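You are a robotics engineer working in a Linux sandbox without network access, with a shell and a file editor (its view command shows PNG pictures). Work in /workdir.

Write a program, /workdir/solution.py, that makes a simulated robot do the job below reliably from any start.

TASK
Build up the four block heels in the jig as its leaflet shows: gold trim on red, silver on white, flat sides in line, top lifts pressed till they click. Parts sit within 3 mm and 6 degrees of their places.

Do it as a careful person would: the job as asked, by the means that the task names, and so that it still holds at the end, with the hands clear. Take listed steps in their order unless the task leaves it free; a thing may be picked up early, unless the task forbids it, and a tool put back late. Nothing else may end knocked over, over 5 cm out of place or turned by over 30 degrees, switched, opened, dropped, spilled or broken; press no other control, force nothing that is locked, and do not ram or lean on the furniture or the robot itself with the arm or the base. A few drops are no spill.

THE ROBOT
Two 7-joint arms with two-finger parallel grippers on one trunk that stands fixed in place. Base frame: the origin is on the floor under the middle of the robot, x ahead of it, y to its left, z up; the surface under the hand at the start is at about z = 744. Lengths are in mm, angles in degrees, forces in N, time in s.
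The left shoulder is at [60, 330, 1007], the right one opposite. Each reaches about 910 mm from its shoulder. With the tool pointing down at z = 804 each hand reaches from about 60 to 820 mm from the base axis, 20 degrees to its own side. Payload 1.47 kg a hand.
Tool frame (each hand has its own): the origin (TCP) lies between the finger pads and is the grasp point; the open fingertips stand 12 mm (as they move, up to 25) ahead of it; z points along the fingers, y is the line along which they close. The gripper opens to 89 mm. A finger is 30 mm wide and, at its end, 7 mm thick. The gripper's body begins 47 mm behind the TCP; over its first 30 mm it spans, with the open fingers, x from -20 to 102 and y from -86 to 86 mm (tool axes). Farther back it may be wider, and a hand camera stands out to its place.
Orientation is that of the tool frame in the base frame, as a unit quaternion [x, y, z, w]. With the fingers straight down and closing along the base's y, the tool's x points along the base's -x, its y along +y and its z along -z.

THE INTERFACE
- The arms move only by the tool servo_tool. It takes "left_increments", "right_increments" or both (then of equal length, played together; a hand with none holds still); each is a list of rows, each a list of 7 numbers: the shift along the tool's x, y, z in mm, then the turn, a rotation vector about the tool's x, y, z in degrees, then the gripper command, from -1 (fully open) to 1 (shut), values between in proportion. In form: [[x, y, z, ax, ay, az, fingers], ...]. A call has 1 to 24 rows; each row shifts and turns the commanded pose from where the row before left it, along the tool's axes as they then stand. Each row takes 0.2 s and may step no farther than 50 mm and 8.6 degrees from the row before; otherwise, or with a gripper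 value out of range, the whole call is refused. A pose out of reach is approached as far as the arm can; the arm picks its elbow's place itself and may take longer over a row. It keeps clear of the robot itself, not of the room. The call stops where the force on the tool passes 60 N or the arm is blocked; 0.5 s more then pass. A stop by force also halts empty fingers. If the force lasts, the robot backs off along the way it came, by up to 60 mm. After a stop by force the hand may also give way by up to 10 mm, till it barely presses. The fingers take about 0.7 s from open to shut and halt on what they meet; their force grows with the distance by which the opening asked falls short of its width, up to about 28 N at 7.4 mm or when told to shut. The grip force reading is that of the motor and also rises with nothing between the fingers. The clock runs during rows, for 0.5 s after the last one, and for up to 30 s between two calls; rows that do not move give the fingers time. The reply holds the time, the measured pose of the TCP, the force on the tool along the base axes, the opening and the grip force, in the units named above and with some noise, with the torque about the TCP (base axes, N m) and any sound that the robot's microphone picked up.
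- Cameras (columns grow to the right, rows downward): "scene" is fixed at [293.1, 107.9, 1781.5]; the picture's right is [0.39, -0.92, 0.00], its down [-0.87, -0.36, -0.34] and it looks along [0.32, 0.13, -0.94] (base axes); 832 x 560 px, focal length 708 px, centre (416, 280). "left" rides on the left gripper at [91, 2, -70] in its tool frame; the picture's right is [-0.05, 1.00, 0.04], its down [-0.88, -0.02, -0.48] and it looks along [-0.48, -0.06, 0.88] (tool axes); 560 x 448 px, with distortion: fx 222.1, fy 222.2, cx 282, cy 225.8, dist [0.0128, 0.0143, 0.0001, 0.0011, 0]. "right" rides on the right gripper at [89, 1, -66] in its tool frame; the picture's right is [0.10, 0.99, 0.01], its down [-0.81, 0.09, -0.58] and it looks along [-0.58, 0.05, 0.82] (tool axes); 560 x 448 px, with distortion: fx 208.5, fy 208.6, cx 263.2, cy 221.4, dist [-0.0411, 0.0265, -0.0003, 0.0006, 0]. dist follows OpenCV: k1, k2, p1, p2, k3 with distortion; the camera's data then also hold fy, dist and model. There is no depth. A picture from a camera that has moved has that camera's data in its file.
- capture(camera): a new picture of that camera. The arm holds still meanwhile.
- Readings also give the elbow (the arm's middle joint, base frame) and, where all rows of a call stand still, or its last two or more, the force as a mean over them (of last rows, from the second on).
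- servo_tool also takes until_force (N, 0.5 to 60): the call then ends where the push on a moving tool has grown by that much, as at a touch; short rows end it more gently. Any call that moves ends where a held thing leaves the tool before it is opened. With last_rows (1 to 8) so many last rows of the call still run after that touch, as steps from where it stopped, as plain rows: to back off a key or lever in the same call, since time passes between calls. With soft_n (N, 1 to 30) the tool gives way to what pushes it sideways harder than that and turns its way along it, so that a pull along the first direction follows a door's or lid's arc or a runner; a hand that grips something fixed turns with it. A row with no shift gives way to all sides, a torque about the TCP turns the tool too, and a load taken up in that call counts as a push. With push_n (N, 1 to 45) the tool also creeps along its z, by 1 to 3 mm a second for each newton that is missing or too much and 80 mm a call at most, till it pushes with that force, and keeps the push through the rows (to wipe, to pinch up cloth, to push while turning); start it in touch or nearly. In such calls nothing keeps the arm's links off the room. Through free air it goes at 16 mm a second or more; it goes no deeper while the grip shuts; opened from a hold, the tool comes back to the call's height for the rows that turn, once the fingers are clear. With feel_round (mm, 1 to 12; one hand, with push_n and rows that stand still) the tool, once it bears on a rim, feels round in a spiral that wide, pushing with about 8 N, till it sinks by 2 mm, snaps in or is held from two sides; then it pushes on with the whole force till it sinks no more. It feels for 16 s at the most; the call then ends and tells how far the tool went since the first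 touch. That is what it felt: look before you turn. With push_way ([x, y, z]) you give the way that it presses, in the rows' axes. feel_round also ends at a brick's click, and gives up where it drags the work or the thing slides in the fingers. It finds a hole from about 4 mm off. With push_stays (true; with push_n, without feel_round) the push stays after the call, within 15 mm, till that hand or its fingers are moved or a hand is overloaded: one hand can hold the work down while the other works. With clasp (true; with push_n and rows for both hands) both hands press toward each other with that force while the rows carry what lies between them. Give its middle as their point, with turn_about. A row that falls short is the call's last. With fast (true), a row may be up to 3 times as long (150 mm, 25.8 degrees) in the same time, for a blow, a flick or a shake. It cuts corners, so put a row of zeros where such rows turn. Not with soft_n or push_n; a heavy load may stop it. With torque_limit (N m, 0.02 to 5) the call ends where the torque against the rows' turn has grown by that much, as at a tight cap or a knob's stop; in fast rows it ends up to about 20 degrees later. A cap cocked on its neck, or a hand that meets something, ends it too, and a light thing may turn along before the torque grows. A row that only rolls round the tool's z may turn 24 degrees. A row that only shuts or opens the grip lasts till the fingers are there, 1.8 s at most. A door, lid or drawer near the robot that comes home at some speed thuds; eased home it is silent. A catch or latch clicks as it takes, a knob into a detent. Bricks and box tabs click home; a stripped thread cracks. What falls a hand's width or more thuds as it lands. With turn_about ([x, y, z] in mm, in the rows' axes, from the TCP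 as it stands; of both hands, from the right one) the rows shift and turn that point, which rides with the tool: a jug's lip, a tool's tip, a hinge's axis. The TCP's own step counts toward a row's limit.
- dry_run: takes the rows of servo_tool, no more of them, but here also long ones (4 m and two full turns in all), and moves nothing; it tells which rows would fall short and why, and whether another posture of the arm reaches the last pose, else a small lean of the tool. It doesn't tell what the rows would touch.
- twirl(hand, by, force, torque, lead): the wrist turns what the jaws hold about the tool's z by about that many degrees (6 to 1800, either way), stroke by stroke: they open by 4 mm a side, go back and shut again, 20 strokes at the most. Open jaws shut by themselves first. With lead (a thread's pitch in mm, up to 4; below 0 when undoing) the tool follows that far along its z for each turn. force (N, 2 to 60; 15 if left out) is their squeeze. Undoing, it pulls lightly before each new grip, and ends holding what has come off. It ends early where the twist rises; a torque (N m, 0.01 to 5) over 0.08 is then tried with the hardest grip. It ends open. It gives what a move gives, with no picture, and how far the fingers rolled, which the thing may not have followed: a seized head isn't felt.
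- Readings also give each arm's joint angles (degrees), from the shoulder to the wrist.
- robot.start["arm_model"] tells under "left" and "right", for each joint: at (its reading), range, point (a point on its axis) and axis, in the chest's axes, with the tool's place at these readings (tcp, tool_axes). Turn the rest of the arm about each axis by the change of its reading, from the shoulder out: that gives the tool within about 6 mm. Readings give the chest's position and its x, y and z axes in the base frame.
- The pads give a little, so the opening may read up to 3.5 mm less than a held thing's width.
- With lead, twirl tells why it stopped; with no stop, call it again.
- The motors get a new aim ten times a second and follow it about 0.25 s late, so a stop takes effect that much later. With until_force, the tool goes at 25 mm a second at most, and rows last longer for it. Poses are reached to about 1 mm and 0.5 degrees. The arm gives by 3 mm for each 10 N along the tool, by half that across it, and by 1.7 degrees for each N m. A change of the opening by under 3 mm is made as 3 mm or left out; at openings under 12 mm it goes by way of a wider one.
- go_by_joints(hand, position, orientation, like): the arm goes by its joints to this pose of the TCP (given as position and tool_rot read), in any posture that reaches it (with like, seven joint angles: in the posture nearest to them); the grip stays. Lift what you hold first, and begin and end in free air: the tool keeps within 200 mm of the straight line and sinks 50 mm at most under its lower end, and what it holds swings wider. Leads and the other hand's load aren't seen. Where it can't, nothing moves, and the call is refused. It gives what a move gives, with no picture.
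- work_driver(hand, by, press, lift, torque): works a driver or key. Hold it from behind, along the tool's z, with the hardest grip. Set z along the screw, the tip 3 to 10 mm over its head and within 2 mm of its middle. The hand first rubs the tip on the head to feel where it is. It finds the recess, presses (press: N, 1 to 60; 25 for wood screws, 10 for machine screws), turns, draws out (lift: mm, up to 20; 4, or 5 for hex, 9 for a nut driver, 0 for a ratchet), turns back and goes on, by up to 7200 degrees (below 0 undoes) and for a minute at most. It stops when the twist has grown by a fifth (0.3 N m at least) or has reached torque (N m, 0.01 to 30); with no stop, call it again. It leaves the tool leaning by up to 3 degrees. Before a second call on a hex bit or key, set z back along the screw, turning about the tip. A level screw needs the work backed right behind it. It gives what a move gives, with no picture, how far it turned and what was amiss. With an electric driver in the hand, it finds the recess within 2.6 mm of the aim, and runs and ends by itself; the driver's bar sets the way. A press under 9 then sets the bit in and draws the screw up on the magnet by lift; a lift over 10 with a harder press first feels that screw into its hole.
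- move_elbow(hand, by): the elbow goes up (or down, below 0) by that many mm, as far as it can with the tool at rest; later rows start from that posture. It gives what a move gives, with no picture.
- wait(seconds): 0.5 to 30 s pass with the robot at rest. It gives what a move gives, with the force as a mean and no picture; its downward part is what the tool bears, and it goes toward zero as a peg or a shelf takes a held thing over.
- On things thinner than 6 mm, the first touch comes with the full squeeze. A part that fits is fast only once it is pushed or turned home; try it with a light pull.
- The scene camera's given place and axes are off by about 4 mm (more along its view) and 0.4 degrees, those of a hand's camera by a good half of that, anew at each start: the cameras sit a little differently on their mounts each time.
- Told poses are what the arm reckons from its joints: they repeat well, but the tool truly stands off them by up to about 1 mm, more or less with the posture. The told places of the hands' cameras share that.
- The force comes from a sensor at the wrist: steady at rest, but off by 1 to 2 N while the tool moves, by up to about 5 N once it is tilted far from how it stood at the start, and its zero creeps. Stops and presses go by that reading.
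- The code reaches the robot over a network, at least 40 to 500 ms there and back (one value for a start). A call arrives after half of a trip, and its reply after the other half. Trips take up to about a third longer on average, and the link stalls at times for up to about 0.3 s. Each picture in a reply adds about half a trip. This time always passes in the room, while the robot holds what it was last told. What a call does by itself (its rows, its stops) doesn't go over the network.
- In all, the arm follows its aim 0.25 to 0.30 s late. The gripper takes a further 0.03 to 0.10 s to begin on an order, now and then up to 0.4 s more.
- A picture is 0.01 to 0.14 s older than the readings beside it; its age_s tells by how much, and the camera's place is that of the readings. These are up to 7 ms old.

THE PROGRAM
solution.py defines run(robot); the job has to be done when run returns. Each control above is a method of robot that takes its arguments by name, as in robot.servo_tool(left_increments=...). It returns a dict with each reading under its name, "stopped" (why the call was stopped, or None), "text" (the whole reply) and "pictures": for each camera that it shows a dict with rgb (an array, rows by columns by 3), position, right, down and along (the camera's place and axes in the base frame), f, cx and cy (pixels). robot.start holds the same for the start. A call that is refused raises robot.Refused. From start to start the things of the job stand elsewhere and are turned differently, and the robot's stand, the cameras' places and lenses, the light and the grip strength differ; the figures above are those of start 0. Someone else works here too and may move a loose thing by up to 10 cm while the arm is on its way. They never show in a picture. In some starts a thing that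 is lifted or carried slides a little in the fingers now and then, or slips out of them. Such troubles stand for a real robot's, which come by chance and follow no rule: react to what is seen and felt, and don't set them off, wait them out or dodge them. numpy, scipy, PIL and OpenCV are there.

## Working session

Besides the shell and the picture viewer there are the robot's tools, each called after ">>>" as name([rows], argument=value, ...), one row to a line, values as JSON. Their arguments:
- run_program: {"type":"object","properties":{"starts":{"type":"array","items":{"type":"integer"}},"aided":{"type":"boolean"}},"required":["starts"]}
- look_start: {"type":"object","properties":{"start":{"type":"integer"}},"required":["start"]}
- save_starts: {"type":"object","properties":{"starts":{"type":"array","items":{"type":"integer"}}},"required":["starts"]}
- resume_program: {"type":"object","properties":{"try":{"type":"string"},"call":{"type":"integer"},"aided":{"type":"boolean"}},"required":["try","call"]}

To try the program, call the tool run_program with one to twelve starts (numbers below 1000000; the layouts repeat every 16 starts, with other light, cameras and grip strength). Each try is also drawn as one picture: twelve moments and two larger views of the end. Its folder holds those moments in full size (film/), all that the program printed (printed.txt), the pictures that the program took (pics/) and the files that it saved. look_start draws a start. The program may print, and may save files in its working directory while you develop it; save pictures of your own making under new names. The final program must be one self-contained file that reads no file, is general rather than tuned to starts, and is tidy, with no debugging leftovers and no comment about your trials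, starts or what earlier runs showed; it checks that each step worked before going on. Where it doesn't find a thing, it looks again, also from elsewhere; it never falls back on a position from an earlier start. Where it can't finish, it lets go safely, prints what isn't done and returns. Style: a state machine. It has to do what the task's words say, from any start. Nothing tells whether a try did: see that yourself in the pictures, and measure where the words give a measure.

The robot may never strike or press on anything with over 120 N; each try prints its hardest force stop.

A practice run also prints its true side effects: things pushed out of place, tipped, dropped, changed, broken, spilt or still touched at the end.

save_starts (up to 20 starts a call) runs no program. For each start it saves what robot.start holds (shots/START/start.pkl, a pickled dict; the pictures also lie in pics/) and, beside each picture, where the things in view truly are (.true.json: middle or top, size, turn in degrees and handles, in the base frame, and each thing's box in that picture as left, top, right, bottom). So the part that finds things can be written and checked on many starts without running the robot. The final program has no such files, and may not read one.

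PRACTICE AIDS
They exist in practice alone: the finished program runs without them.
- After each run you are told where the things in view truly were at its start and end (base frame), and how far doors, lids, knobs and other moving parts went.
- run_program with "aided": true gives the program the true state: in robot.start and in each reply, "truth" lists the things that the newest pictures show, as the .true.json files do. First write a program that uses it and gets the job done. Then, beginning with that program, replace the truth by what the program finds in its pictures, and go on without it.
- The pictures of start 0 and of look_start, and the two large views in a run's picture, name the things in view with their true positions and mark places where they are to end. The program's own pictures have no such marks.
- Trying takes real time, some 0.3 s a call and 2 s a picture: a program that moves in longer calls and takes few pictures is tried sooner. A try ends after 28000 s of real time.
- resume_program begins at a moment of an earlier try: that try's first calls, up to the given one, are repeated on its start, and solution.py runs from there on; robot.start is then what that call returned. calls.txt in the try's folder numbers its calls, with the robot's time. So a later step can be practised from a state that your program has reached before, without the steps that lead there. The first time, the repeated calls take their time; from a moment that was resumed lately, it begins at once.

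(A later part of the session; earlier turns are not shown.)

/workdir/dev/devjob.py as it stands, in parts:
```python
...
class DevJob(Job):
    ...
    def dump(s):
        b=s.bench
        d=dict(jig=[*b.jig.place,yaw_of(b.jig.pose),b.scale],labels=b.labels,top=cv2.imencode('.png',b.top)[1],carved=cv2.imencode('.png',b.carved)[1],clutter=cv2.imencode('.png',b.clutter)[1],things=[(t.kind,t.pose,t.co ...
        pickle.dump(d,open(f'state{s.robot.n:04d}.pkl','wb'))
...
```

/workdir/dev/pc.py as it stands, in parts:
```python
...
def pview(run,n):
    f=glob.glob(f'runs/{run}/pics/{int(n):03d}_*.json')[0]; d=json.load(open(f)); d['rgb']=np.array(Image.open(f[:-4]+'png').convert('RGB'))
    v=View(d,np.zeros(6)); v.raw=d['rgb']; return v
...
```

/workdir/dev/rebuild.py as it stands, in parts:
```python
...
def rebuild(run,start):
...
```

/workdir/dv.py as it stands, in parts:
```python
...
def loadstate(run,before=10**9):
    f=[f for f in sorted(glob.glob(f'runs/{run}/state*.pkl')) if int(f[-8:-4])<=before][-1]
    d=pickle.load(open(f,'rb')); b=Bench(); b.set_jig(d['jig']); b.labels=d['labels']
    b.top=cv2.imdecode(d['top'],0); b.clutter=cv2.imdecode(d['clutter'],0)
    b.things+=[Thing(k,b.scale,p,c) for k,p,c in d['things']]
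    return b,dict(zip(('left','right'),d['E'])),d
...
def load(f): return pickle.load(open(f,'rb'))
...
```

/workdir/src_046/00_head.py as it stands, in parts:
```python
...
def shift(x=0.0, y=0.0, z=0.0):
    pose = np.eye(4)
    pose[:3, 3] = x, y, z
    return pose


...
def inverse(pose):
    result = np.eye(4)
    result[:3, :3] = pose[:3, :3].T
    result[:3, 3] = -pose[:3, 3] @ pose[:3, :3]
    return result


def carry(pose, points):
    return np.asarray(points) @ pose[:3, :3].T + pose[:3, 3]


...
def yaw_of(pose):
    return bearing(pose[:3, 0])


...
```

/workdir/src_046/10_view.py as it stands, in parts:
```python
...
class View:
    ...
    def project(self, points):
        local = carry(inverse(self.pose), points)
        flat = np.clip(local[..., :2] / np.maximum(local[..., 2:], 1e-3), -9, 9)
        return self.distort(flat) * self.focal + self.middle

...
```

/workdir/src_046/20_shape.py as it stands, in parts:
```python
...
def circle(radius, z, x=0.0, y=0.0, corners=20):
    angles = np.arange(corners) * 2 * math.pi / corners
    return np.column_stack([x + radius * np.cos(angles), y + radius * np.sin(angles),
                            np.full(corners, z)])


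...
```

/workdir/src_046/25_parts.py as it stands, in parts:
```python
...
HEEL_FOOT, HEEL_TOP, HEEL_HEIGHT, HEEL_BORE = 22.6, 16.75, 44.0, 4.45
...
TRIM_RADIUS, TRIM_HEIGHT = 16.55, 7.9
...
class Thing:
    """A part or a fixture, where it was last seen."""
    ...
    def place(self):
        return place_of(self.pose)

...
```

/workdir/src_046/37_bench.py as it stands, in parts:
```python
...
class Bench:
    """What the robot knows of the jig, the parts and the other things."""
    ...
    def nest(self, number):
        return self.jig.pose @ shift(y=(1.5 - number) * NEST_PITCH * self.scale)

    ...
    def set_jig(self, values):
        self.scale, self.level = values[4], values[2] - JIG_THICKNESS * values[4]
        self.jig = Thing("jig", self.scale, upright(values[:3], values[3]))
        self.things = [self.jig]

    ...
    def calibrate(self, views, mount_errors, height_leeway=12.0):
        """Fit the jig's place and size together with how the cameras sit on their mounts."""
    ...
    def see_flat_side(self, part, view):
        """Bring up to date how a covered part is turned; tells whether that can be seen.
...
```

```bash
cd /workdir
cat dev/pc.py; cat dev/rebuild.py; ls runs/046_start141 runs/046_start141/pics | head -400 | tr '\n' ' '; cat lg.sh; head -c 1500 runs/046_start141/calls.txt
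```

```text
import json,sys
from dv import *
from PIL import Image
def pview(run,n):
    f=glob.glob(f'runs/{run}/pics/{int(n):03d}_*.json')[0]; d=json.load(open(f)); d['rgb']=np.array(Image.open(f[:-4]+'png').convert('RGB'))
    v=View(d,np.zeros(6)); v.raw=d['rgb']; return v
def crop(v,p,mm=32,size=300):
    r=mm*v.focal[0]/norm(v.eye-np.array(p,float)); c=v.project(np.array(p,float)); k=size/(2*r)
    return cv2.warpAffine(v.raw,np.array([[k,0,-k*(c[0]-r)],[0,k,-k*(c[1]-r)]]),(size,size),flags=cv2.INTER_CUBIC)
if __name__=='__main__':
    run=sys.argv[1]; p=eval(sys.argv[2])
    ims=[crop(pview(run,n),p) for n in sys.argv[3:]]
    while len(ims)%4: ims.append(ims[0]*0)
    cv2.imwrite('v/a.png',np.vstack([np.hstack(ims[i:i+4]) for i in range(0,len(ims),4)])[...,::-1])
import dv
from dv import *
from dev.pc import *
class R: pass
def rebuild(run,start):
    r=R(); r.start=load(f'shots/{start}/start.pkl'); b=Bench(); H=Hands(r,b); A={a.side:a for a in H.arms}; vs=[]
    for f in [f for f in sorted(glob.glob(f'runs/{run}/pics/*.json')) if '/000_' not in f][:18]:
        a=A[f.split('_')[-1][:-5]]; d=json.load(open(f)); d['rgb']=np.array(Image.open(f[:-4]+'png').convert('RGB'))
        v=View(d,a.mount_error); v.raw=d["rgb"]; v.mask_hand(v.told@inverse(a.camera),88.8); vs.append(v)
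    E=[a.mount_error for a in H.arms]
    b.find_jig(vs[:10]); b.calibrate(vs[:10],E); b.calibrate(vs,E); b.read_labels(vs)
    m=b.map_clutter; b.map_clutter=lambda:None; b.carve(vs); raw=b.carved.copy(); b.map_clutter=m; m()
    for k in COUNTS: b.find(k,vs)
    del b.map_clutter
    return b,H,vs,raw
if __name__=='__main__':
    b,H,vs,raw=rebuild(*sys.argv[1:])
    pickle.dump(dict(raw=raw,top=b.top,carved=b.carved,clutter=b.clutter,jig=[*b.jig.place,yaw_of(b.jig.pose),b.scale],things=[(t.kind,t.pose,t.colour) for t in b.things[1:]]),open(f'dev/bench{sys.argv[2]}.pkl','wb'))
    ims=[cv2.applyColorMap(m,cv2.COLORMAP_JET)*(0.55+0.45*b.top[...,None]) for m in (raw,b.clutter)]
    cv2.imwrite('v/a.png',np.hstack([cv2.resize(i[::-1,::-1].astype(np.uint8),None,fx=.42,fy=.42,interpolation=cv2.INTER_AREA) for i in ims]))
    print(b.level,len(b.things))
runs/046_start141: calls.txt film film.png pics printed.txt solution.py  runs/046_start141/pics: 000_left.json 000_left.png 000_right.json 000_right.png 000_scene.json 000_scene.png 005_left.json 005_left.png 007_left.json 007_left.png 009_left.json 009_left.png 012_left.json 012_left.png 014_left.json 014_left.png 017_left.json 017_left.png 022_right.json 022_right.png 024_right.json 024_right.png 026_right.json 026_right.png 029_right.json 029_right.png 032_right.json 032_right.png 034_right.json 034_right.png 037_right.json 037_right.png 040_right.json 040_right.png 049_left.json 049_left.png 052_left.json 052_left.png 054_left.json 054_left.png 057_left.json 057_left.png 067_left.json 067_left.png 069_left.json 069_left.png 075_left.json 075_left.png 080_left.json 080_left.png 089_left.json 089_left.png 093_left.json 093_left.png 095_left.json 095_left.png 1002_right.json 1002_right.png 1019_right.json 1019_right.png 101_left.json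 101_left.png 105_left.json 105_left.png 115_left.json 115_left.png 118_left.json 118_left.png 120_left.json 120_left.png 126_left.json 126_left.png 131_left.json 131_left.png 140_left.json 140_left.png 143_left.json 143_left.png 145_left.json 145_left.png 151_left.json 151_left.png 157_left.json 157_left.png 166_left.json 166_left.png 169_left.json 169_left.png 172_left.json 172_left.png 174_left.json 174_left.png 179_left.json 179_left.png 184_left.json 184_left.png 191_left.json 191_left.png 203_left.json 203_left.png 207_left.json 207_left.png 209_left.json 209_left.png 214_left.json 214_left.png 218_left.json 218_left.png 228_left.json 228_left.png 232_left.json 232_left.png 234_left.json 234_left.png 239_left.json 239_left.png 243_left.json 243_left.png 251_left.json 251_left.png 254_left.json 254_left.png 257_left.json 257_left.png 262_left.json 262_left.png 266_left.json 266_left.png 274_left.json 274_left.png 277_left.json 277_left.png 279_left.json 279_left.png 284_left.json 284_left.png 289_left.json 289_left.png 304_left.json 304_left.png 314_left.json 314_left.png 316_left.json 316_left.png 318_left.json 318_left.png 324_left.json 324_left.png 327_left.json 327_left.png 329_left.json 329_left.png 332_left.json 332_left.png 334_left.json 334_left.png 339_left.json 339_left.png 342_left.json 342_left.png 352_left.json 352_left.png 354_left.json 354_left.png 356_left.json 356_left.png 361_left.json 361_left.png 363_left.json 363_left.png 368_left.json 368_left.png 372_left.json 372_left.png 379_left.json 379_left.png 388_right.json 388_right.png 390_right.json 390_right.png 395_right.json 395_right.png 401_right.json 401_right.png 408_right.json 408_right.png 411_right.json 411_right.png 413_right.json 413_right.png 418_right.json 418_right.png 421_right.json 421_right.png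 429_right.json 429_right.png 437_left.json 437_left.png 439_left.json 439_left.png 444_left.json 444_left.png 448_left.json 448_left.png 509_left.json 509_left.png 516_left.json 516_left.png 519_left.json 519_left.png 531_left.json 531_left.png 534_left.json 534_left.png 547_left.json 547_left.png 550_left.json 550_left.png 562_left.json 562_left.png 566_left.json 566_left.png 578_left.json 578_left.png 581_left.json 581_left.png 593_left.json 593_left.png 597_left.json 597_left.png 609_left.json 609_left.png 612_left.json 612_left.png 624_left.json 624_left.png 628_left.json 628_left.png 640_left.json 640_left.png 643_left.json 643_left.png 647_left.json 647_left.png 663_left.json 663_left.png 665_left.json 665_left.png 667_left.json 667_left.png 670_left.json 670_left.png 672_left.json 672_left.png 677_left.json 677_left.png 681_left.json 681_left.png 688_left.json 688_left.png 691_left.json 691_left.png 704_left.json 704_left.png 707_left.json 707_left.png 719_left.json 719_left.png 722_left.json 722_left.png 735_left.json 735_left.png 738_left.json 738_left.png 750_left.json 750_left.png 753_left.json 753_left.png 765_left.json 765_left.png 768_left.json 768_left.png 781_left.json 781_left.png 784_left.json 784_left.png 796_left.json 796_left.png 799_left.json 799_left.png 811_left.json 811_left.png 815_left.json 815_left.png 819_left.json 819_left.png 837_left.json 837_left.png 845_right.json 845_right.png 847_right.json 847_right.png 852_right.json 852_right.png 860_right.json 860_right.png 868_left.json 868_left.png 870_left.json 870_left.png 875_left.json 875_left.png 879_left.json 879_left.png 886_left.json 886_left.png 889_left.json 889_left.png 902_left.json 902_left.png 905_left.json 905_left.png 917_left.json 917_left.png 920_left.json 920_left.png 924_left.json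 924_left.png 940_left.json 940_left.png 942_left.json 942_left.png 944_left.json 944_left.png 953_right.json 953_right.png 955_right.json 955_right.png 962_right.json 962_right.png 970_right.json 970_right.png 972_right.json 972_right.png 974_right.json 974_right.png 977_right.json 977_right.png 979_right.json 979_right.png 984_right.json 984_right.png 989_right.json 989_right.png 996_right.json 996_right.png 999_right.json 999_right.png #!/bin/sh
# lg.sh run 'step regex' : the log of a step
awk -v p="STATE $2" '/^# STATE/{on=($0~p)} on' runs/$1*/log.txt | grep -v ' capture ' | sed -e "s/{'until_force': \([0-9]*\)}/u\1/" -e 's/stopped in row \([0-9]*\) ([a-z]* hand)/stop\1/' -e 's/  */ /g' -e 's/servo //' | cut -c1-${3:-190}
1 2.3 s go_by_joints
2 4.5 s go_by_joints
3 8.3 s go_by_joints
4 8.4 s capture
5 10.4 s go_by_joints
6 10.5 s capture
7 11.8 s go_by_joints
8 11.9 s capture
9 14.2 s go_by_joints
10 14.3 s capture
11 16.6 s go_by_joints
12 16.7 s capture
13 19.6 s go_by_joints
14 19.7 s capture
15 22.4 s go_by_joints
16 24.2 s go_by_joints
17 26.0 s go_by_joints
18 26.1 s capture
19 28.3 s go_by_joints
20 28.4 s capture
21 30.6 s go_by_joints
22 30.6 s capture
23 33.5 s go_by_joints
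24 33.6 s capture
25 43.4 s go_by_joints
26 43.5 s capture
27 46.6 s go_by_joints
28 46.7 s capture
29 49.1 s go_by_joints
30 49.2 s capture
31 52.3 s go_by_joints
32 53.4 s go_by_joints
33 53.5 s capture
34 55.7 s go_by_joints
35 57.5 s go_by_joints
36 60.2 s go_by_joints
37 62.2 s go_by_joints
38 64.8 s go_by_joints
39 66.8 s go_by_joints
40 66.9 s capture
41 70.0 s go_by_joints
42 70.1 s capture
43 72.4 s go_by_joints
44 72.5 s capture
45 75.6 s go_by_joints
46 75.7 s capture
47 79.0 s go_by_joints
48 80.7 s servo_tool
49 84.9 s servo_tool
50 86.0 s servo_tool
51 117.5 s go_by_joints
52 119.0 s servo_tool
53 119.1 s capture
54 121.8 s servo_tool
55 121.9 s capture
56 123.5 s servo_tool
57 124.8 s servo_tool
58 125.9 s servo_tool
59 127.1 s servo_tool
60 127.2 s capture
61 129.5 s servo_tool
62 131.2 s go_by_joints
63 132.1 s servo_tool
64 132.2 s capture
65 134.6 s servo_tool
66 135.5 s servo_tool
67 136.3 s servo_tool
68 139.2 s servo_tool
69 140.6 s servo_tool
70 141.8 s servo_tool
71 143.5 s servo_tool
72 14
```

View /workdir/runs/046_start141/film.png

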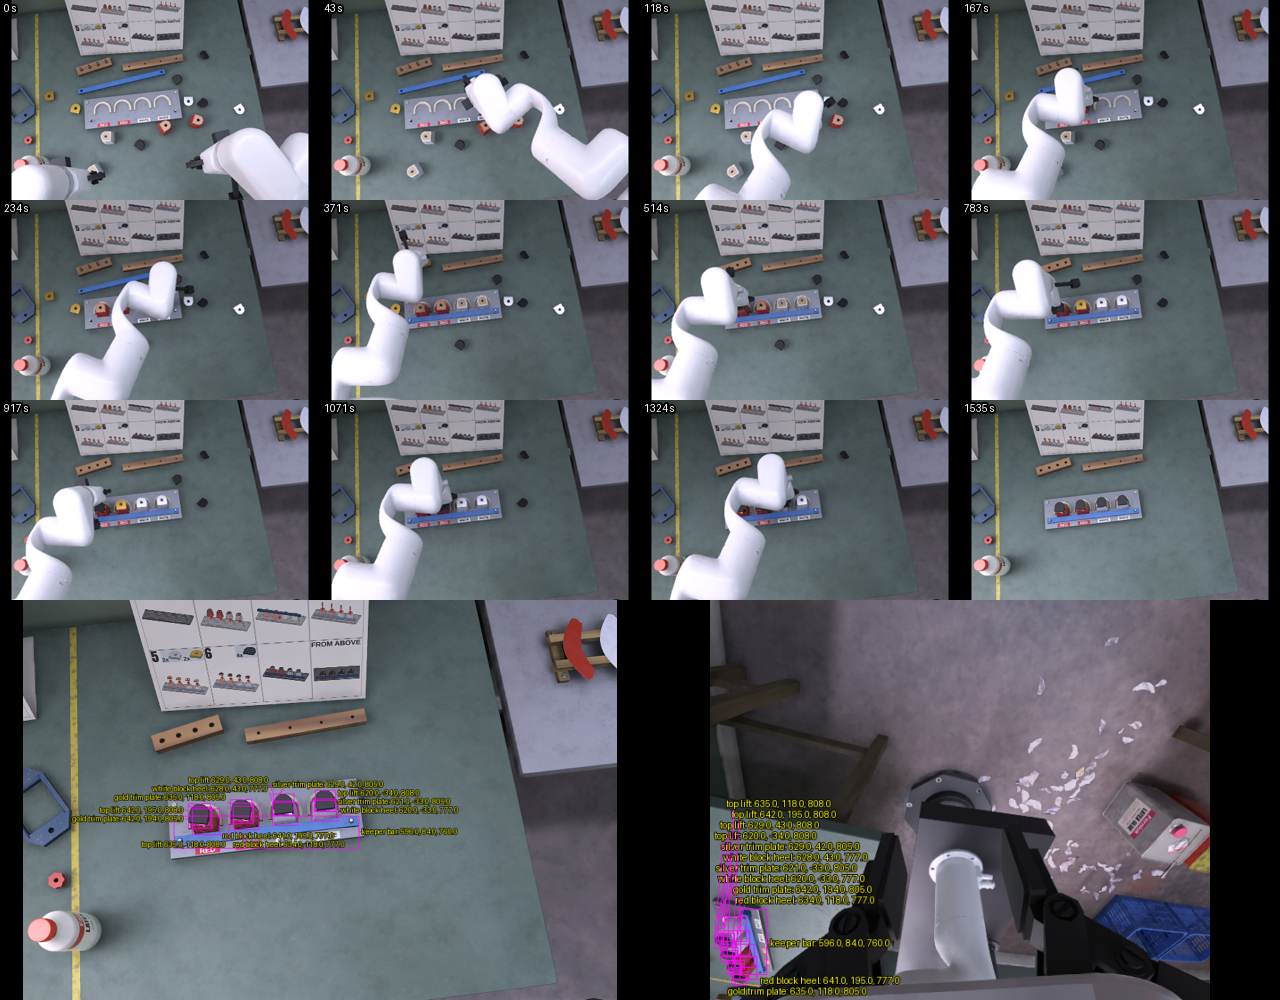

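>>> save_starts(starts=[141,143])

```text
shots/141: start.pkl, pics/000_scene.true.json, pics/000_right.true.json, pics/000_left.true.json
shots/143: start.pkl, pics/000_scene.true.json, pics/000_right.true.json, pics/000_left.true.json
```

```bash
cd /workdir && python3 -m dev.pc 046_start141 '(640,195,806)' 448 509 516 519 531 534 547 550 562 566 578 581 593 597 640 643 && cp v/a.png v/b.png && python3 -m dev.pc 046_start141 '(633,118,806)' 681 688 691 704 707 719 722 735 738 811 815 837 && cp v/a.png v/c.png && python3 -m dev.pc 046_start141 '(627,43,806)' 879 886 889 902 905 917 920 940
```

```text
(no output)
```

View /workdir/v/b.png

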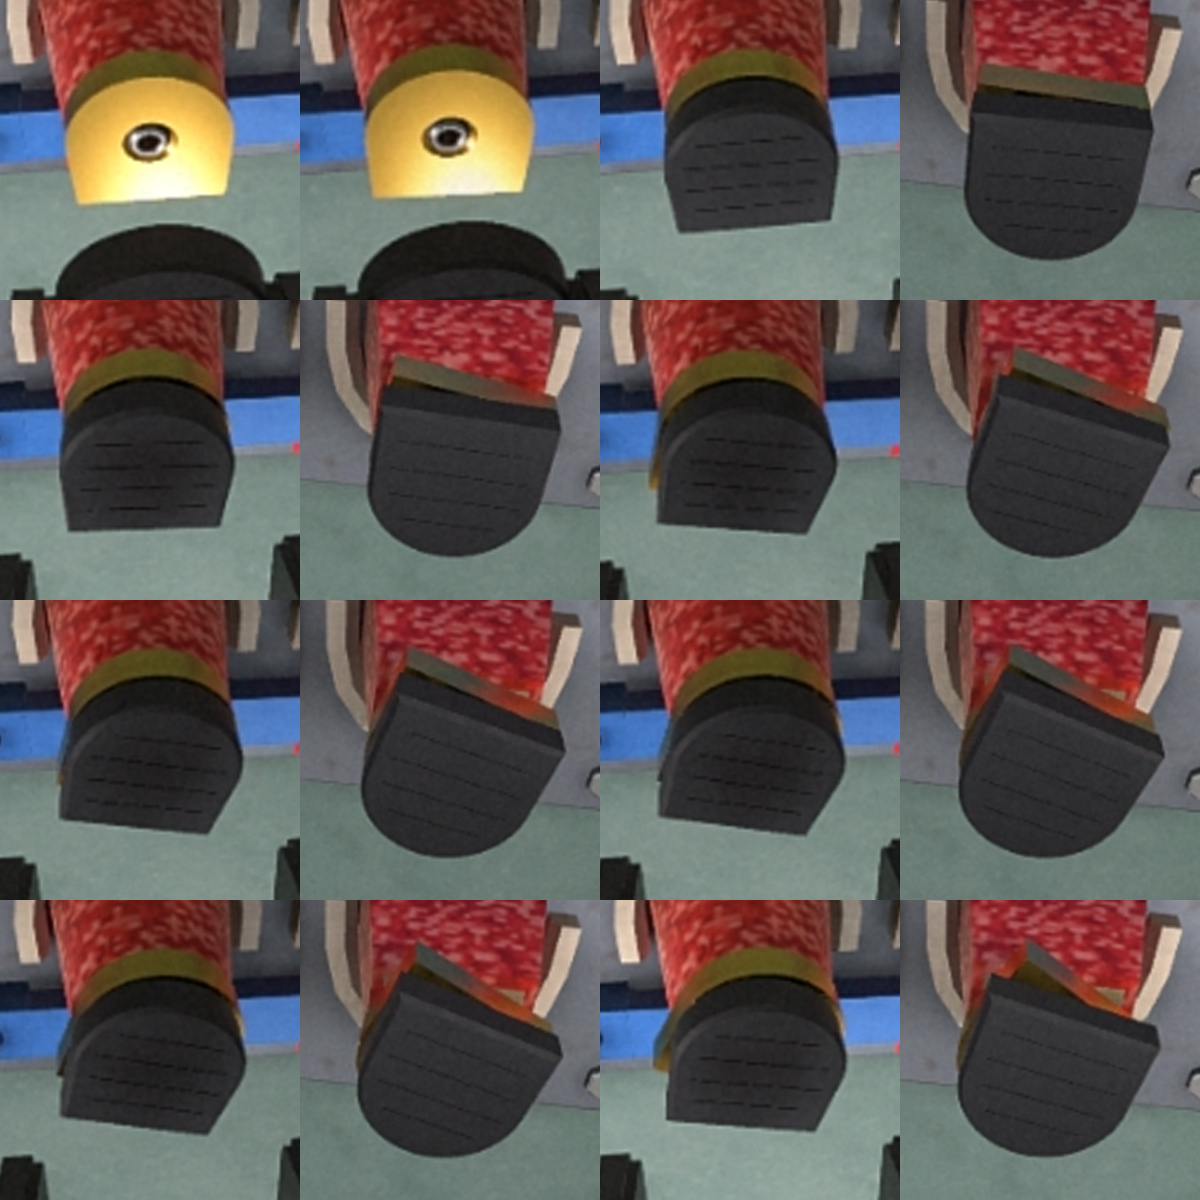

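View /workdir/v/c.png

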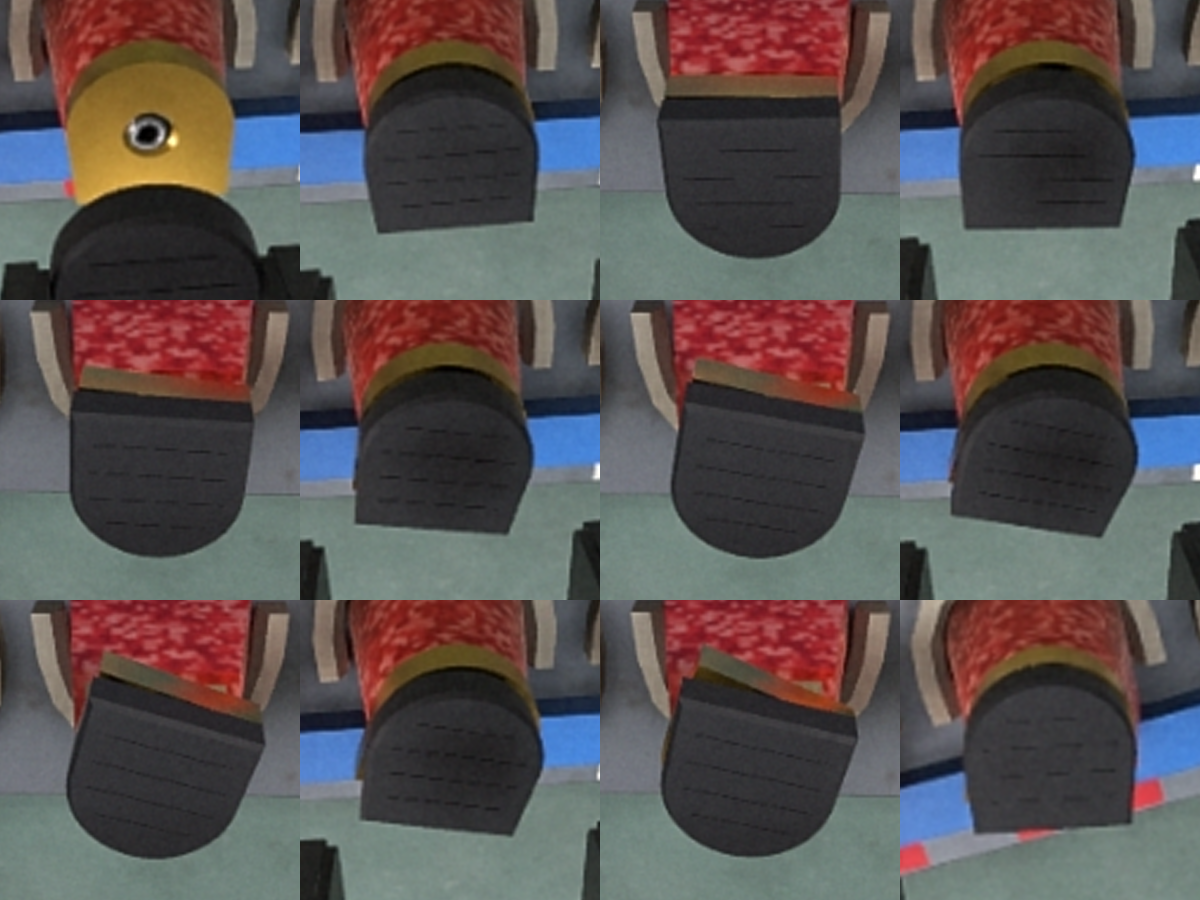

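View /workdir/v/a.png

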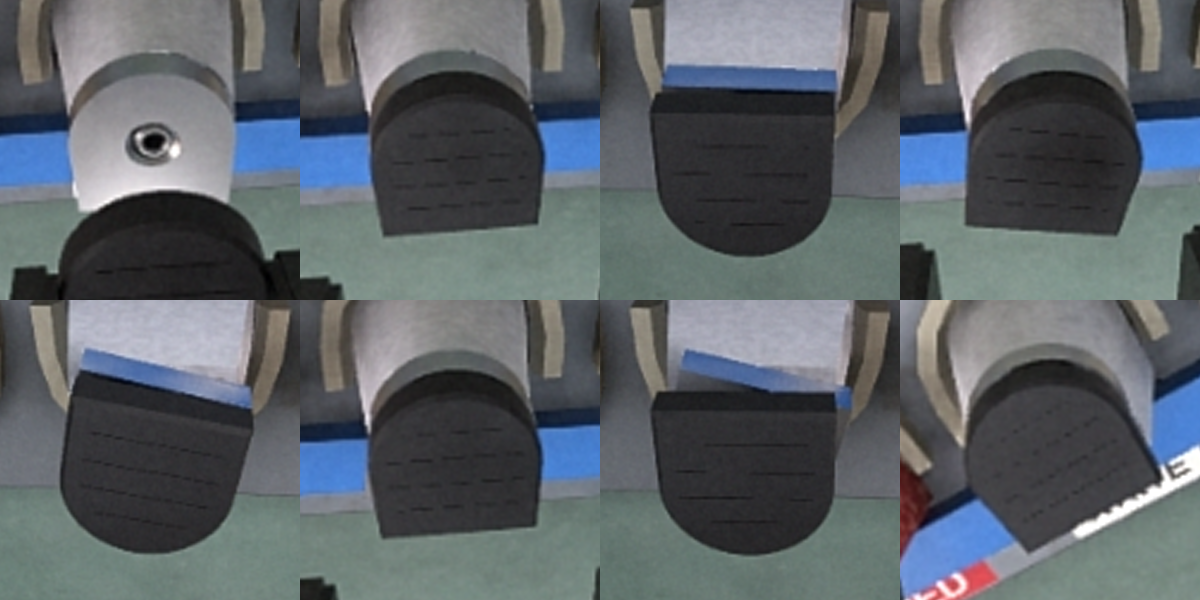

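```bash
cd /workdir; cat dv.py; cat dev/flat5.py; cat src/10_view.py; ls runs/046_start141/pics/*.json | sed 's/.*\///' | sort -n | head -24 | tr '\n' ' '
```

```text
import glob,pickle,sys,time
for _f in sorted(glob.glob('/workdir/src/*.py')): exec(compile(open(_f).read(),_f,'exec'))
from ld import *
np.set_printoptions(precision=2, suppress=True, linewidth=170)
def ortho(v,x0,x1,y0,y1,z,res):
    xs=np.arange(x1,x0,-res);ys=np.arange(y1,y0,-res)
    P=np.stack([*np.meshgrid(xs,ys,indexing='ij'),np.full((len(xs),len(ys)),z)],-1)
    px=v.project(P); return (sample(v.rgb,px)*v.shows(px)[...,None]).astype(np.uint8)
def overlay(view,items,centre=None,r=50,size=300,screens=()):
    if centre is None: c=view.middle
    else: c=view.project(np.array(centre,float))
    x0,y0=c[0]-r,c[1]-r; k=size/(2*r)
    im=cv2.warpAffine(view.rgb,np.array([[k,0,-k*x0],[0,k,-k*y0]]),(size,size),flags=cv2.INTER_CUBIC).clip(0,255).astype(np.uint8)
    for shape,pose in items:
        _,px,_=edge_pixels(view,shape,pose,screens)
        for p in px: cv2.circle(im,(int(round((p[0]-x0)*k)),int(round((p[1]-y0)*k))),1 if k>2.5 else 0,(0,255,255),-1)
    return im
def tool(last,h):
    P=shift(*last[h+'_position']); P[:3,:3]=Rotation.from_quat(last[h+'_tool_rot']).as_matrix(); return P
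def mkview(o,E=None):
    c=list(o['pictures'])[0]; v=View(pic(o),E[c] if E else np.zeros(6)); v.cam=c
    if c!='scene': v.mask_hand(tool(o['last'],c),o['last'][c+'_finger_gap'])
    return v
def startview(s,c):
    st=pickle.load(open(f'shots/{s}/start.pkl','rb')); return mkview({'pictures':{c:st['pictures'][c]},'last':st})
def showmat(v,s=0.6):
    im=v.rgb.copy(); im[v.mat>0]=im[v.mat>0]*0.3+[0,0,150]; im[v.unhidden==0]=im[v.unhidden==0]*.8+[50,0,0]
    return cv2.resize(im.clip(0,255).astype(np.uint8),(336,250),interpolation=cv2.INTER_AREA)
def loadstate(run,before=10**9):
    f=[f for f in sorted(glob.glob(f'runs/{run}/state*.pkl')) if int(f[-8:-4])<=before][-1]
    d=pickle.load(open(f,'rb')); b=Bench(); b.set_jig(d['jig']); b.labels=d['labels']
    b.top=cv2.imdecode(d['top'],0); b.clutter=cv2.imdecode(d['clutter'],0)
    b.things+=[Thing(k,b.scale,p,c) for k,p,c in d['things']]
    return b,dict(zip(('left','right'),d['E'])),d
def capfiles(run,tag): return sorted(glob.glob(f'runs/{run}/cap*_{tag}.pkl'))
def load(f): return pickle.load(open(f,'rb'))
def callno(f): return int(f.split('/cap')[1][:4])
def note(*a): pass
import dv,sys,os,collections
from dv import *
from dev.flat4 import *
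YAWS=np.arange(-26,26.1,.5); OFFS=np.arange(-3.5,3.6,.125); YS=np.linspace(-13.5,13.5,28)
def lines(seat,scale,z,d):
    a=np.radians(YAWS)[:,None,None]; x=(-TRIM_RADIUS*scale+OFFS+d)[None,:,None]; y=YS*scale
    return carry(seat,np.stack(np.broadcast_arrays(np.cos(a)*x-np.sin(a)*y,np.sin(a)*x+np.cos(a)*y,z),-1))
res=collections.defaultdict(lambda:collections.defaultdict(list))
for i in range(len(DATA)):
    v,scale,seat,T=get(i); e=carry(inverse(seat),v.eye); k=kind(i)
    if k=='check_line': k='x0' if e[2]>130 else 'x48' if e[0]>-92 else 'x25'
    px=norm(e-(-16,0,-8))/v.focal[0]
    def best(S): return YAWS[S.max(1).argmax()]
    out={}
    for w in (.7,1.2):
        A,B=(sample(v.rgb,v.project(lines(seat,scale,-TRIM_HEIGHT*scale,s*w*px))) for s in(1,-1))
        D=A-B; L=np.log(A+12)-np.log(B+12)
        out[f'lin{w}']=best((D@(-1,.5,.5)).mean(-1)); out[f'log{w}']=best((L@(-1,.5,.5)).mean(-1))
        out[f'R{w}']=best((D@(-1,.25,.25)).mean(-1)); out[f'Rsq{w}']=best((np.maximum(D@(-1,.25,.25),0)**2).mean(-1))
        out[f'linsq{w}']=best((np.maximum(D@(-1,.5,.5),0)**2).mean(-1))
        out[f'norm{w}']=best(np.linalg.norm(D.mean(-2),axis=-1)*((D@(-1,.5,.5)).mean(-1)>0))
    for m,y in out.items(): res[m][k].append((y-T['trim'],T['trim'],i))
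for m in res:
    print(m.ljust(9),' | '.join(f"{k} n{len(r)} {np.median(np.abs(r[:,0])):.1f} {np.percentile(np.abs(r[:,0]),90):.1f} {np.abs(r[:,0]).max():4.1f}" for k,r in sorted((k,np.array(r)) for k,r in res[m].items())))
pickle.dump({m:dict(r) for m,r in res.items()},open('/tmp/res.pkl','wb'))
# --------------------------------------------------------------- pictures

DIRECTIONS = 8


def sample(image, pixels):
    """The image's values at an array of (column, row) places."""
    flat = np.asarray(pixels, np.float32).reshape(-1, 2)
    padded = np.zeros((-(-max(len(flat), 1) // 512) * 512, 2), np.float32)
    padded[:len(flat)] = flat
    values = cv2.remap(image, padded.reshape(-1, 512, 2), None, cv2.INTER_LINEAR,
                       borderMode=cv2.BORDER_REPLICATE)
    values = values.reshape((len(padded),) + image.shape[2:])[:len(flat)]
    return values.reshape(np.shape(pixels)[:-1] + image.shape[2:])


def grown(image, cells):
    """The image with its high places widened, or narrowed if cells is below zero."""
    disc = cv2.getStructuringElement(cv2.MORPH_ELLIPSE, (2 * abs(int(cells)) + 1,) * 2)
    return cv2.dilate(image, disc) if cells > 0 else cv2.erode(image, disc)


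def tint_of(rgb):
    """A colour without its brightness: the logarithms of green to red and of green to blue."""
    level = np.log(np.asarray(rgb, np.float32) + 4)
    return level[..., 1:2] - level[..., ::2]


class View:
    """A picture with its camera, corrected by that camera's mounting error."""

    def __init__(self, picture, mount_error):
        self.rgb = cv2.GaussianBlur(np.ascontiguousarray(picture["rgb"], np.float32), (0, 0), 0.6)
        self.told = shift(*picture["position"])
        axes = np.column_stack([picture[name] for name in ("right", "down", "along")])
        self.told[:3, :3] = Rotation.from_matrix(axes).as_matrix()
        self.mount_error = mount_error
        self.focal = np.array([picture["f"], picture.get("fy", picture["f"])])
        self.middle = np.array([picture["cx"], picture["cy"]])
        self.distortion = picture.get("dist", np.zeros(5))
        r2, (k1, k2) = np.arange(0, 5, 0.05), self.distortion[:2]
        self.lens_limit = r2[1 + 3 * k1 * r2 + 5 * k2 * r2 * r2 > 0.3].max()
        self.size = np.array(self.rgb.shape[1::-1])
        self.unhidden = np.ones(self.rgb.shape[:2], np.uint8)
        self.neutral = np.zeros(2, np.float32)
        self.tool = None

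    @property
    def pose(self):
        return self.told @ shift(*self.mount_error[:3]) @ turn(self.mount_error[3:])

    @property
    def eye(self):
        return place_of(self.pose)

    def distort(self, flat):
        k1, k2, p1, p2, k3 = self.distortion
        x, y = flat[..., 0], flat[..., 1]
        r2 = np.minimum(x * x + y * y, self.lens_limit)
        radial = 1 + r2 * (k1 + r2 * (k2 + r2 * k3))
        return np.stack([x * radial + 2 * p1 * x * y + p2 * (r2 + 2 * x * x),
                         y * radial + 2 * p2 * x * y + p1 * (r2 + 2 * y * y)], -1)

    def project(self, points):
        local = carry(inverse(self.pose), points)
        flat = np.clip(local[..., :2] / np.maximum(local[..., 2:], 1e-3), -9, 9)
        return self.distort(flat) * self.focal + self.middle

    def shows(self, pixels, border=2):
        inside = np.all((pixels > border) & (pixels < self.size - 1 - border), -1)
        return inside & (sample(self.unhidden, pixels) > 0)

    def cover(self, clouds, grow):
        """The mask of what convex point clouds cover in the picture."""
        mask = np.zeros(self.unhidden.shape, np.uint8)
        for cloud in clouds:
            ahead = cloud[carry(inverse(self.pose), cloud)[:, 2] > 15]
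            if len(ahead) > 2:
                hull = cv2.convexHull(np.round(16 * self.project(ahead)).astype(np.int32))
                cv2.fillConvexPoly(mask, hull, 1, shift=4)
        return grown(mask, grow) > 0

    def mask_hand(self, tool, gap):
        """Leave out what the hand hides, and take its grey fingers as the neutral colour."""
        fingers, body = ([carry(tool, box_points([box], 12)) for box in boxes]
                         for boxes in (finger_boxes(gap), body_boxes(gap)))
        self.tool = tool
        self.unhidden[self.cover(fingers, 1) | self.cover(body, 6)] = 0
        self.neutral = tint_of(self.rgb[self.cover(fingers, -6)].mean(0)) - FINGER_TINT

    def halved(self):
        """The same view at half the size, where edges are broad and speckles are gone."""
        view = copy.copy(self)
        vars(view).pop("edge_maps", None)
        view.rgb, view.unhidden = cv2.pyrDown(self.rgb), self.unhidden[::2, ::2].copy()
        view.focal, view.middle, view.size = self.focal / 2, self.middle / 2, (self.size + 1) // 2
        return view

    @property
    def light(self):
        return cv2.transform(self.rgb, np.full((1, 3), 1 / 3))

    def edge_maps(self):
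        """A map for each of some directions within a quarter turn.

        It is above 128 where the picture changes more along that direction than across it.
        """
        pixels, noise, maps = np.float32(np.indices(self.size).T), 4 + 0.1 * self.light, []
        for x, y, _ in circle(0.8, 0, corners=4 * DIRECTIONS)[:DIRECTIONS]:
            along, across = (
                np.linalg.norm(sample(self.rgb, pixels + step) - sample(self.rgb, pixels - step),
                               axis=-1) for step in np.float32([(x, y), (-y, x)]))
            maps.append(np.uint8(128.5 + 127 * (along - across) / (along + across + noise)))
        return np.array(maps)

    @property
    def tint(self):
        return tint_of(cv2.GaussianBlur(self.rgb, (0, 0), 0.67)) - self.neutral

    @property
    def blueness(self):
        """Blue is above zero here; red, gold and wood are below it."""
        return -np.diff(self.tint)[..., 0]

    @property
    def greenness(self):
        return self.tint.sum(2) * (np.abs(self.blueness - 0.05) < 0.24)

    @property
    def wood(self):
        return (self.blueness < -0.19) & (np.abs(self.tint[..., 0] + 0.34) < 0.26)

    def mat_colour(self):
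        """How green and how bright the bench mat is in this picture."""
        green, light = self.greenness[::4, ::4], self.light[::4, ::4]
        lit = (self.unhidden[::4, ::4] > 0) & (light > 45) & (light < 215)
        chosen = lit & (green >= np.percentile(green[lit], 70))
        return np.median(green[chosen]), np.median(light[chosen])

    @property
    def shade(self):
        """The logarithm of the brightness against the mat's."""
        return np.log((self.light + 8) / self.mat_colour[1])

    @property
    def blackness(self):
        """High where it is darker and less green than the mat."""
        green = np.clip(self.greenness / self.mat_colour[0], 0, 1)
        return -np.maximum(self.shade, -0.8) - 0.7 * green

    def mat(self):
        """1 where the picture surely shows the bare mat."""
        (mat_green, mat_light), light = self.mat_colour, self.light
        green = ((self.greenness > max(0.5 * mat_green, 0.09)) & (light > 0.35 * mat_light)
                 & (self.rgb.max(2) < 245) & (self.unhidden > 0))
        weight = green.astype(np.float32) + 1e-3
        usual = cv2.blur(light * weight, (91, 91)) / cv2.blur(weight, (91, 91))
        patches = ndimage.label(green & (light > 0.45 * usual) & (light < 1.25 * usual))[0]
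        return np.uint8((patches > 0) & (np.bincount(patches.ravel())[patches] > 500))
000_left.json 000_right.json 000_scene.json 005_left.json 007_left.json 009_left.json 012_left.json 014_left.json 017_left.json 022_right.json 024_right.json 026_right.json 029_right.json 032_right.json 034_right.json 037_right.json 040_right.json 049_left.json 052_left.json 054_left.json 057_left.json 067_left.json 069_left.json 075_left.json 
```

```bash
cd /workdir && cat dev/flat4.py; cat > dev/r141.py <<'E'
from dev.rebuild import *
b,H,vs,raw=rebuild('046_start141',141)
print([a.mount_error for a in H.arms], b.jig.place, b.scale, b.level)
pickle.dump(dict(jig=[*b.jig.place,yaw_of(b.jig.pose),b.scale],E=[a.mount_error for a in H.arms],cam=[a.camera for a in H.arms]),open('dev/b141.pkl','wb'))
E
python3 -m dev.r141
```

```text
import dv,sys
from dv import *
from dev.pc import crop
DATA=pickle.load(open('dev/flat.pkl','rb'))
def get(i):
    f,E,scale,seat,T=DATA[i]; o=load(f); v=mkview(o,E); v.raw=pic(o)['rgb']
    return v,scale,seat,{k:wrap(t['yaw']+90-yaw_of(seat)) for k,t in T.items()}
def kind(i):
    f,E,scale,seat,T=DATA[i]
    return f.split('-')[-1][:-4]
def sheet(ims,cols=5):
    while len(ims)%cols: ims.append(ims[0]*0)
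    cv2.imwrite('v/a.png',(255*(np.vstack([np.hstack(ims[i:i+cols]) for i in range(0,len(ims),cols)])[...,::-1]/255)**.7).astype(np.uint8))
if __name__=='__main__':
    ims=[]
    for i in range(len(DATA)):
        if kind(i)=='x70':
            v,scale,seat,T=get(i); im=crop(v,carry(seat,(-11,0,-4)),22,230)[40:170].copy()
            e=carry(inverse(seat),v.eye)
            cv2.putText(im,f"{i} t{T['trim']:.0f} eye {e[0]:.0f} {e[1]:.0f} {e[2]:.0f}",(3,124),0,.45,(255,255,0)); ims.append(im)
    sheet(ims[1::2]+ims[20:26:2]+ims[30::2],6)
[array([-1.29,  5.23, -5.98,  0.12,  0.06,  0.1 ]), array([-2.63,  2.08, -3.95, -0.16,  0.  , -0.01])] [630.47  81.97 753.68] 1.0994894190236657 740.5916242250008
```

```bash
cd /workdir && cat > dev/r141.py <<'E'
from dev.rebuild import *
b,H,vs,raw=rebuild('046_start141',141)
_,_,d=loadstate('045_start125'); print(d['jig'],d['E'])
b.jig.pose=shift(z=d['jig'][2]-b.jig.place[2])@b.jig.pose
b.calibrate(vs,[a.mount_error for a in H.arms],0.01)
print([a.mount_error for a in H.arms], b.jig.place, yaw_of(b.jig.pose),b.scale, b.level)
pickle.dump(dict(jig=[*b.jig.place,yaw_of(b.jig.pose),b.scale],E=[a.mount_error for a in H.arms],cam=[a.camera for a in H.arms]),open('dev/b141.pkl','wb'))
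E
python3 -m dev.r141; cat > t.py <<'E'
from dev.pc import *
d=load('dev/b141.pkl'); b=Bench(); b.set_jig(d['jig'])
ims=[]
for n,k in ((519,0),(534,0),(550,0),(566,0),(691,1),(707,1),(722,1),(738,1),(889,2),(905,2),(920,2),(999,3)):
    v=pview('046_start141',n); v.mount_error=d['E'][n==999]
    seat=b.nest(k)@shift(z=HEEL_HEIGHT*b.scale); t=Thing('trim',b.scale,seat)
    ok=b.see_flat_side(t,v); print(n,ok,round(yaw_of(inverse(seat)@t.pose),1),carry(inverse(seat),v.eye),v.focal)
    c=v.project(carry(seat,(-10,0,3))); r=70; kk=300/(2*r)
    im=cv2.warpAffine(v.raw,np.array([[kk,0,-kk*(c[0]-r)],[0,kk,-kk*(c[1]-r)]]),(300,300),flags=cv2.INTER_CUBIC)
    for o in (-3.5,0,3.5):
        for p in v.project(carry(seat,b.scale*np.linspace((-TRIM_RADIUS,-13.5,0),(-TRIM_RADIUS,13.5,0),10)+o*X)): cv2.circle(im,tuple(np.int32((p-c+r)*kk)),1,(0,255,0),-1)
    ims.append(im)
cv2.imwrite('v/a.png',np.vstack([np.hstack(ims[i:i+4]) for i in range(0,len(ims),4)])[...,::-1])
E
python3 t.py
```

```text
[np.float64(631.4593342686151), np.float64(81.35116173235754), np.float64(752.274997767914), -5.123176639675271, np.float64(1.1009502107304483)] [array([-1.81,  1.51, -0.28,  0.26,  0.1 ,  0.01]), array([-2.68, -2.44,  4.25,  0.08,  0.34, -0.12])]
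[array([-1.62,  5.08, -4.8 ,  0.12,  0.06,  0.08]), array([-2.82,  1.4 , -2.92, -0.18,  0.03, -0.02])] [630.64  82.19 752.28] -5.194941687076743 1.100706490546395 739.179066947861
519 True 21.5 [-72.48 -13.34 117.61] [253.5 253.8]
534 True 6.5 [-72.78 -13.17 117.31] [253.5 253.8]
550 True 5.0 [-72.21 -13.   117.72] [253.5 253.8]
566 True 5.0 [-72.39 -13.3  117.12] [253.5 253.8]
691 True 8.5 [-73.44   1.86 117.81] [253.5 253.8]
707 True 8.0 [-73.56   1.04 117.91] [253.5 253.8]
722 True 7.0 [-72.89   1.09 118.11] [253.5 253.8]
738 True 6.5 [-72.59   1.45 118.22] [253.5 253.8]
889 True 11.5 [-72.23   5.75 119.57] [253.5 253.8]
905 True -1.0 [-72.65   5.9  118.76] [253.5 253.8]
920 True -0.5 [-71.87   6.2  119.77] [253.5 253.8]
999 True 0.0 [-73.16 -15.04 117.18] [280.  280.6]
```

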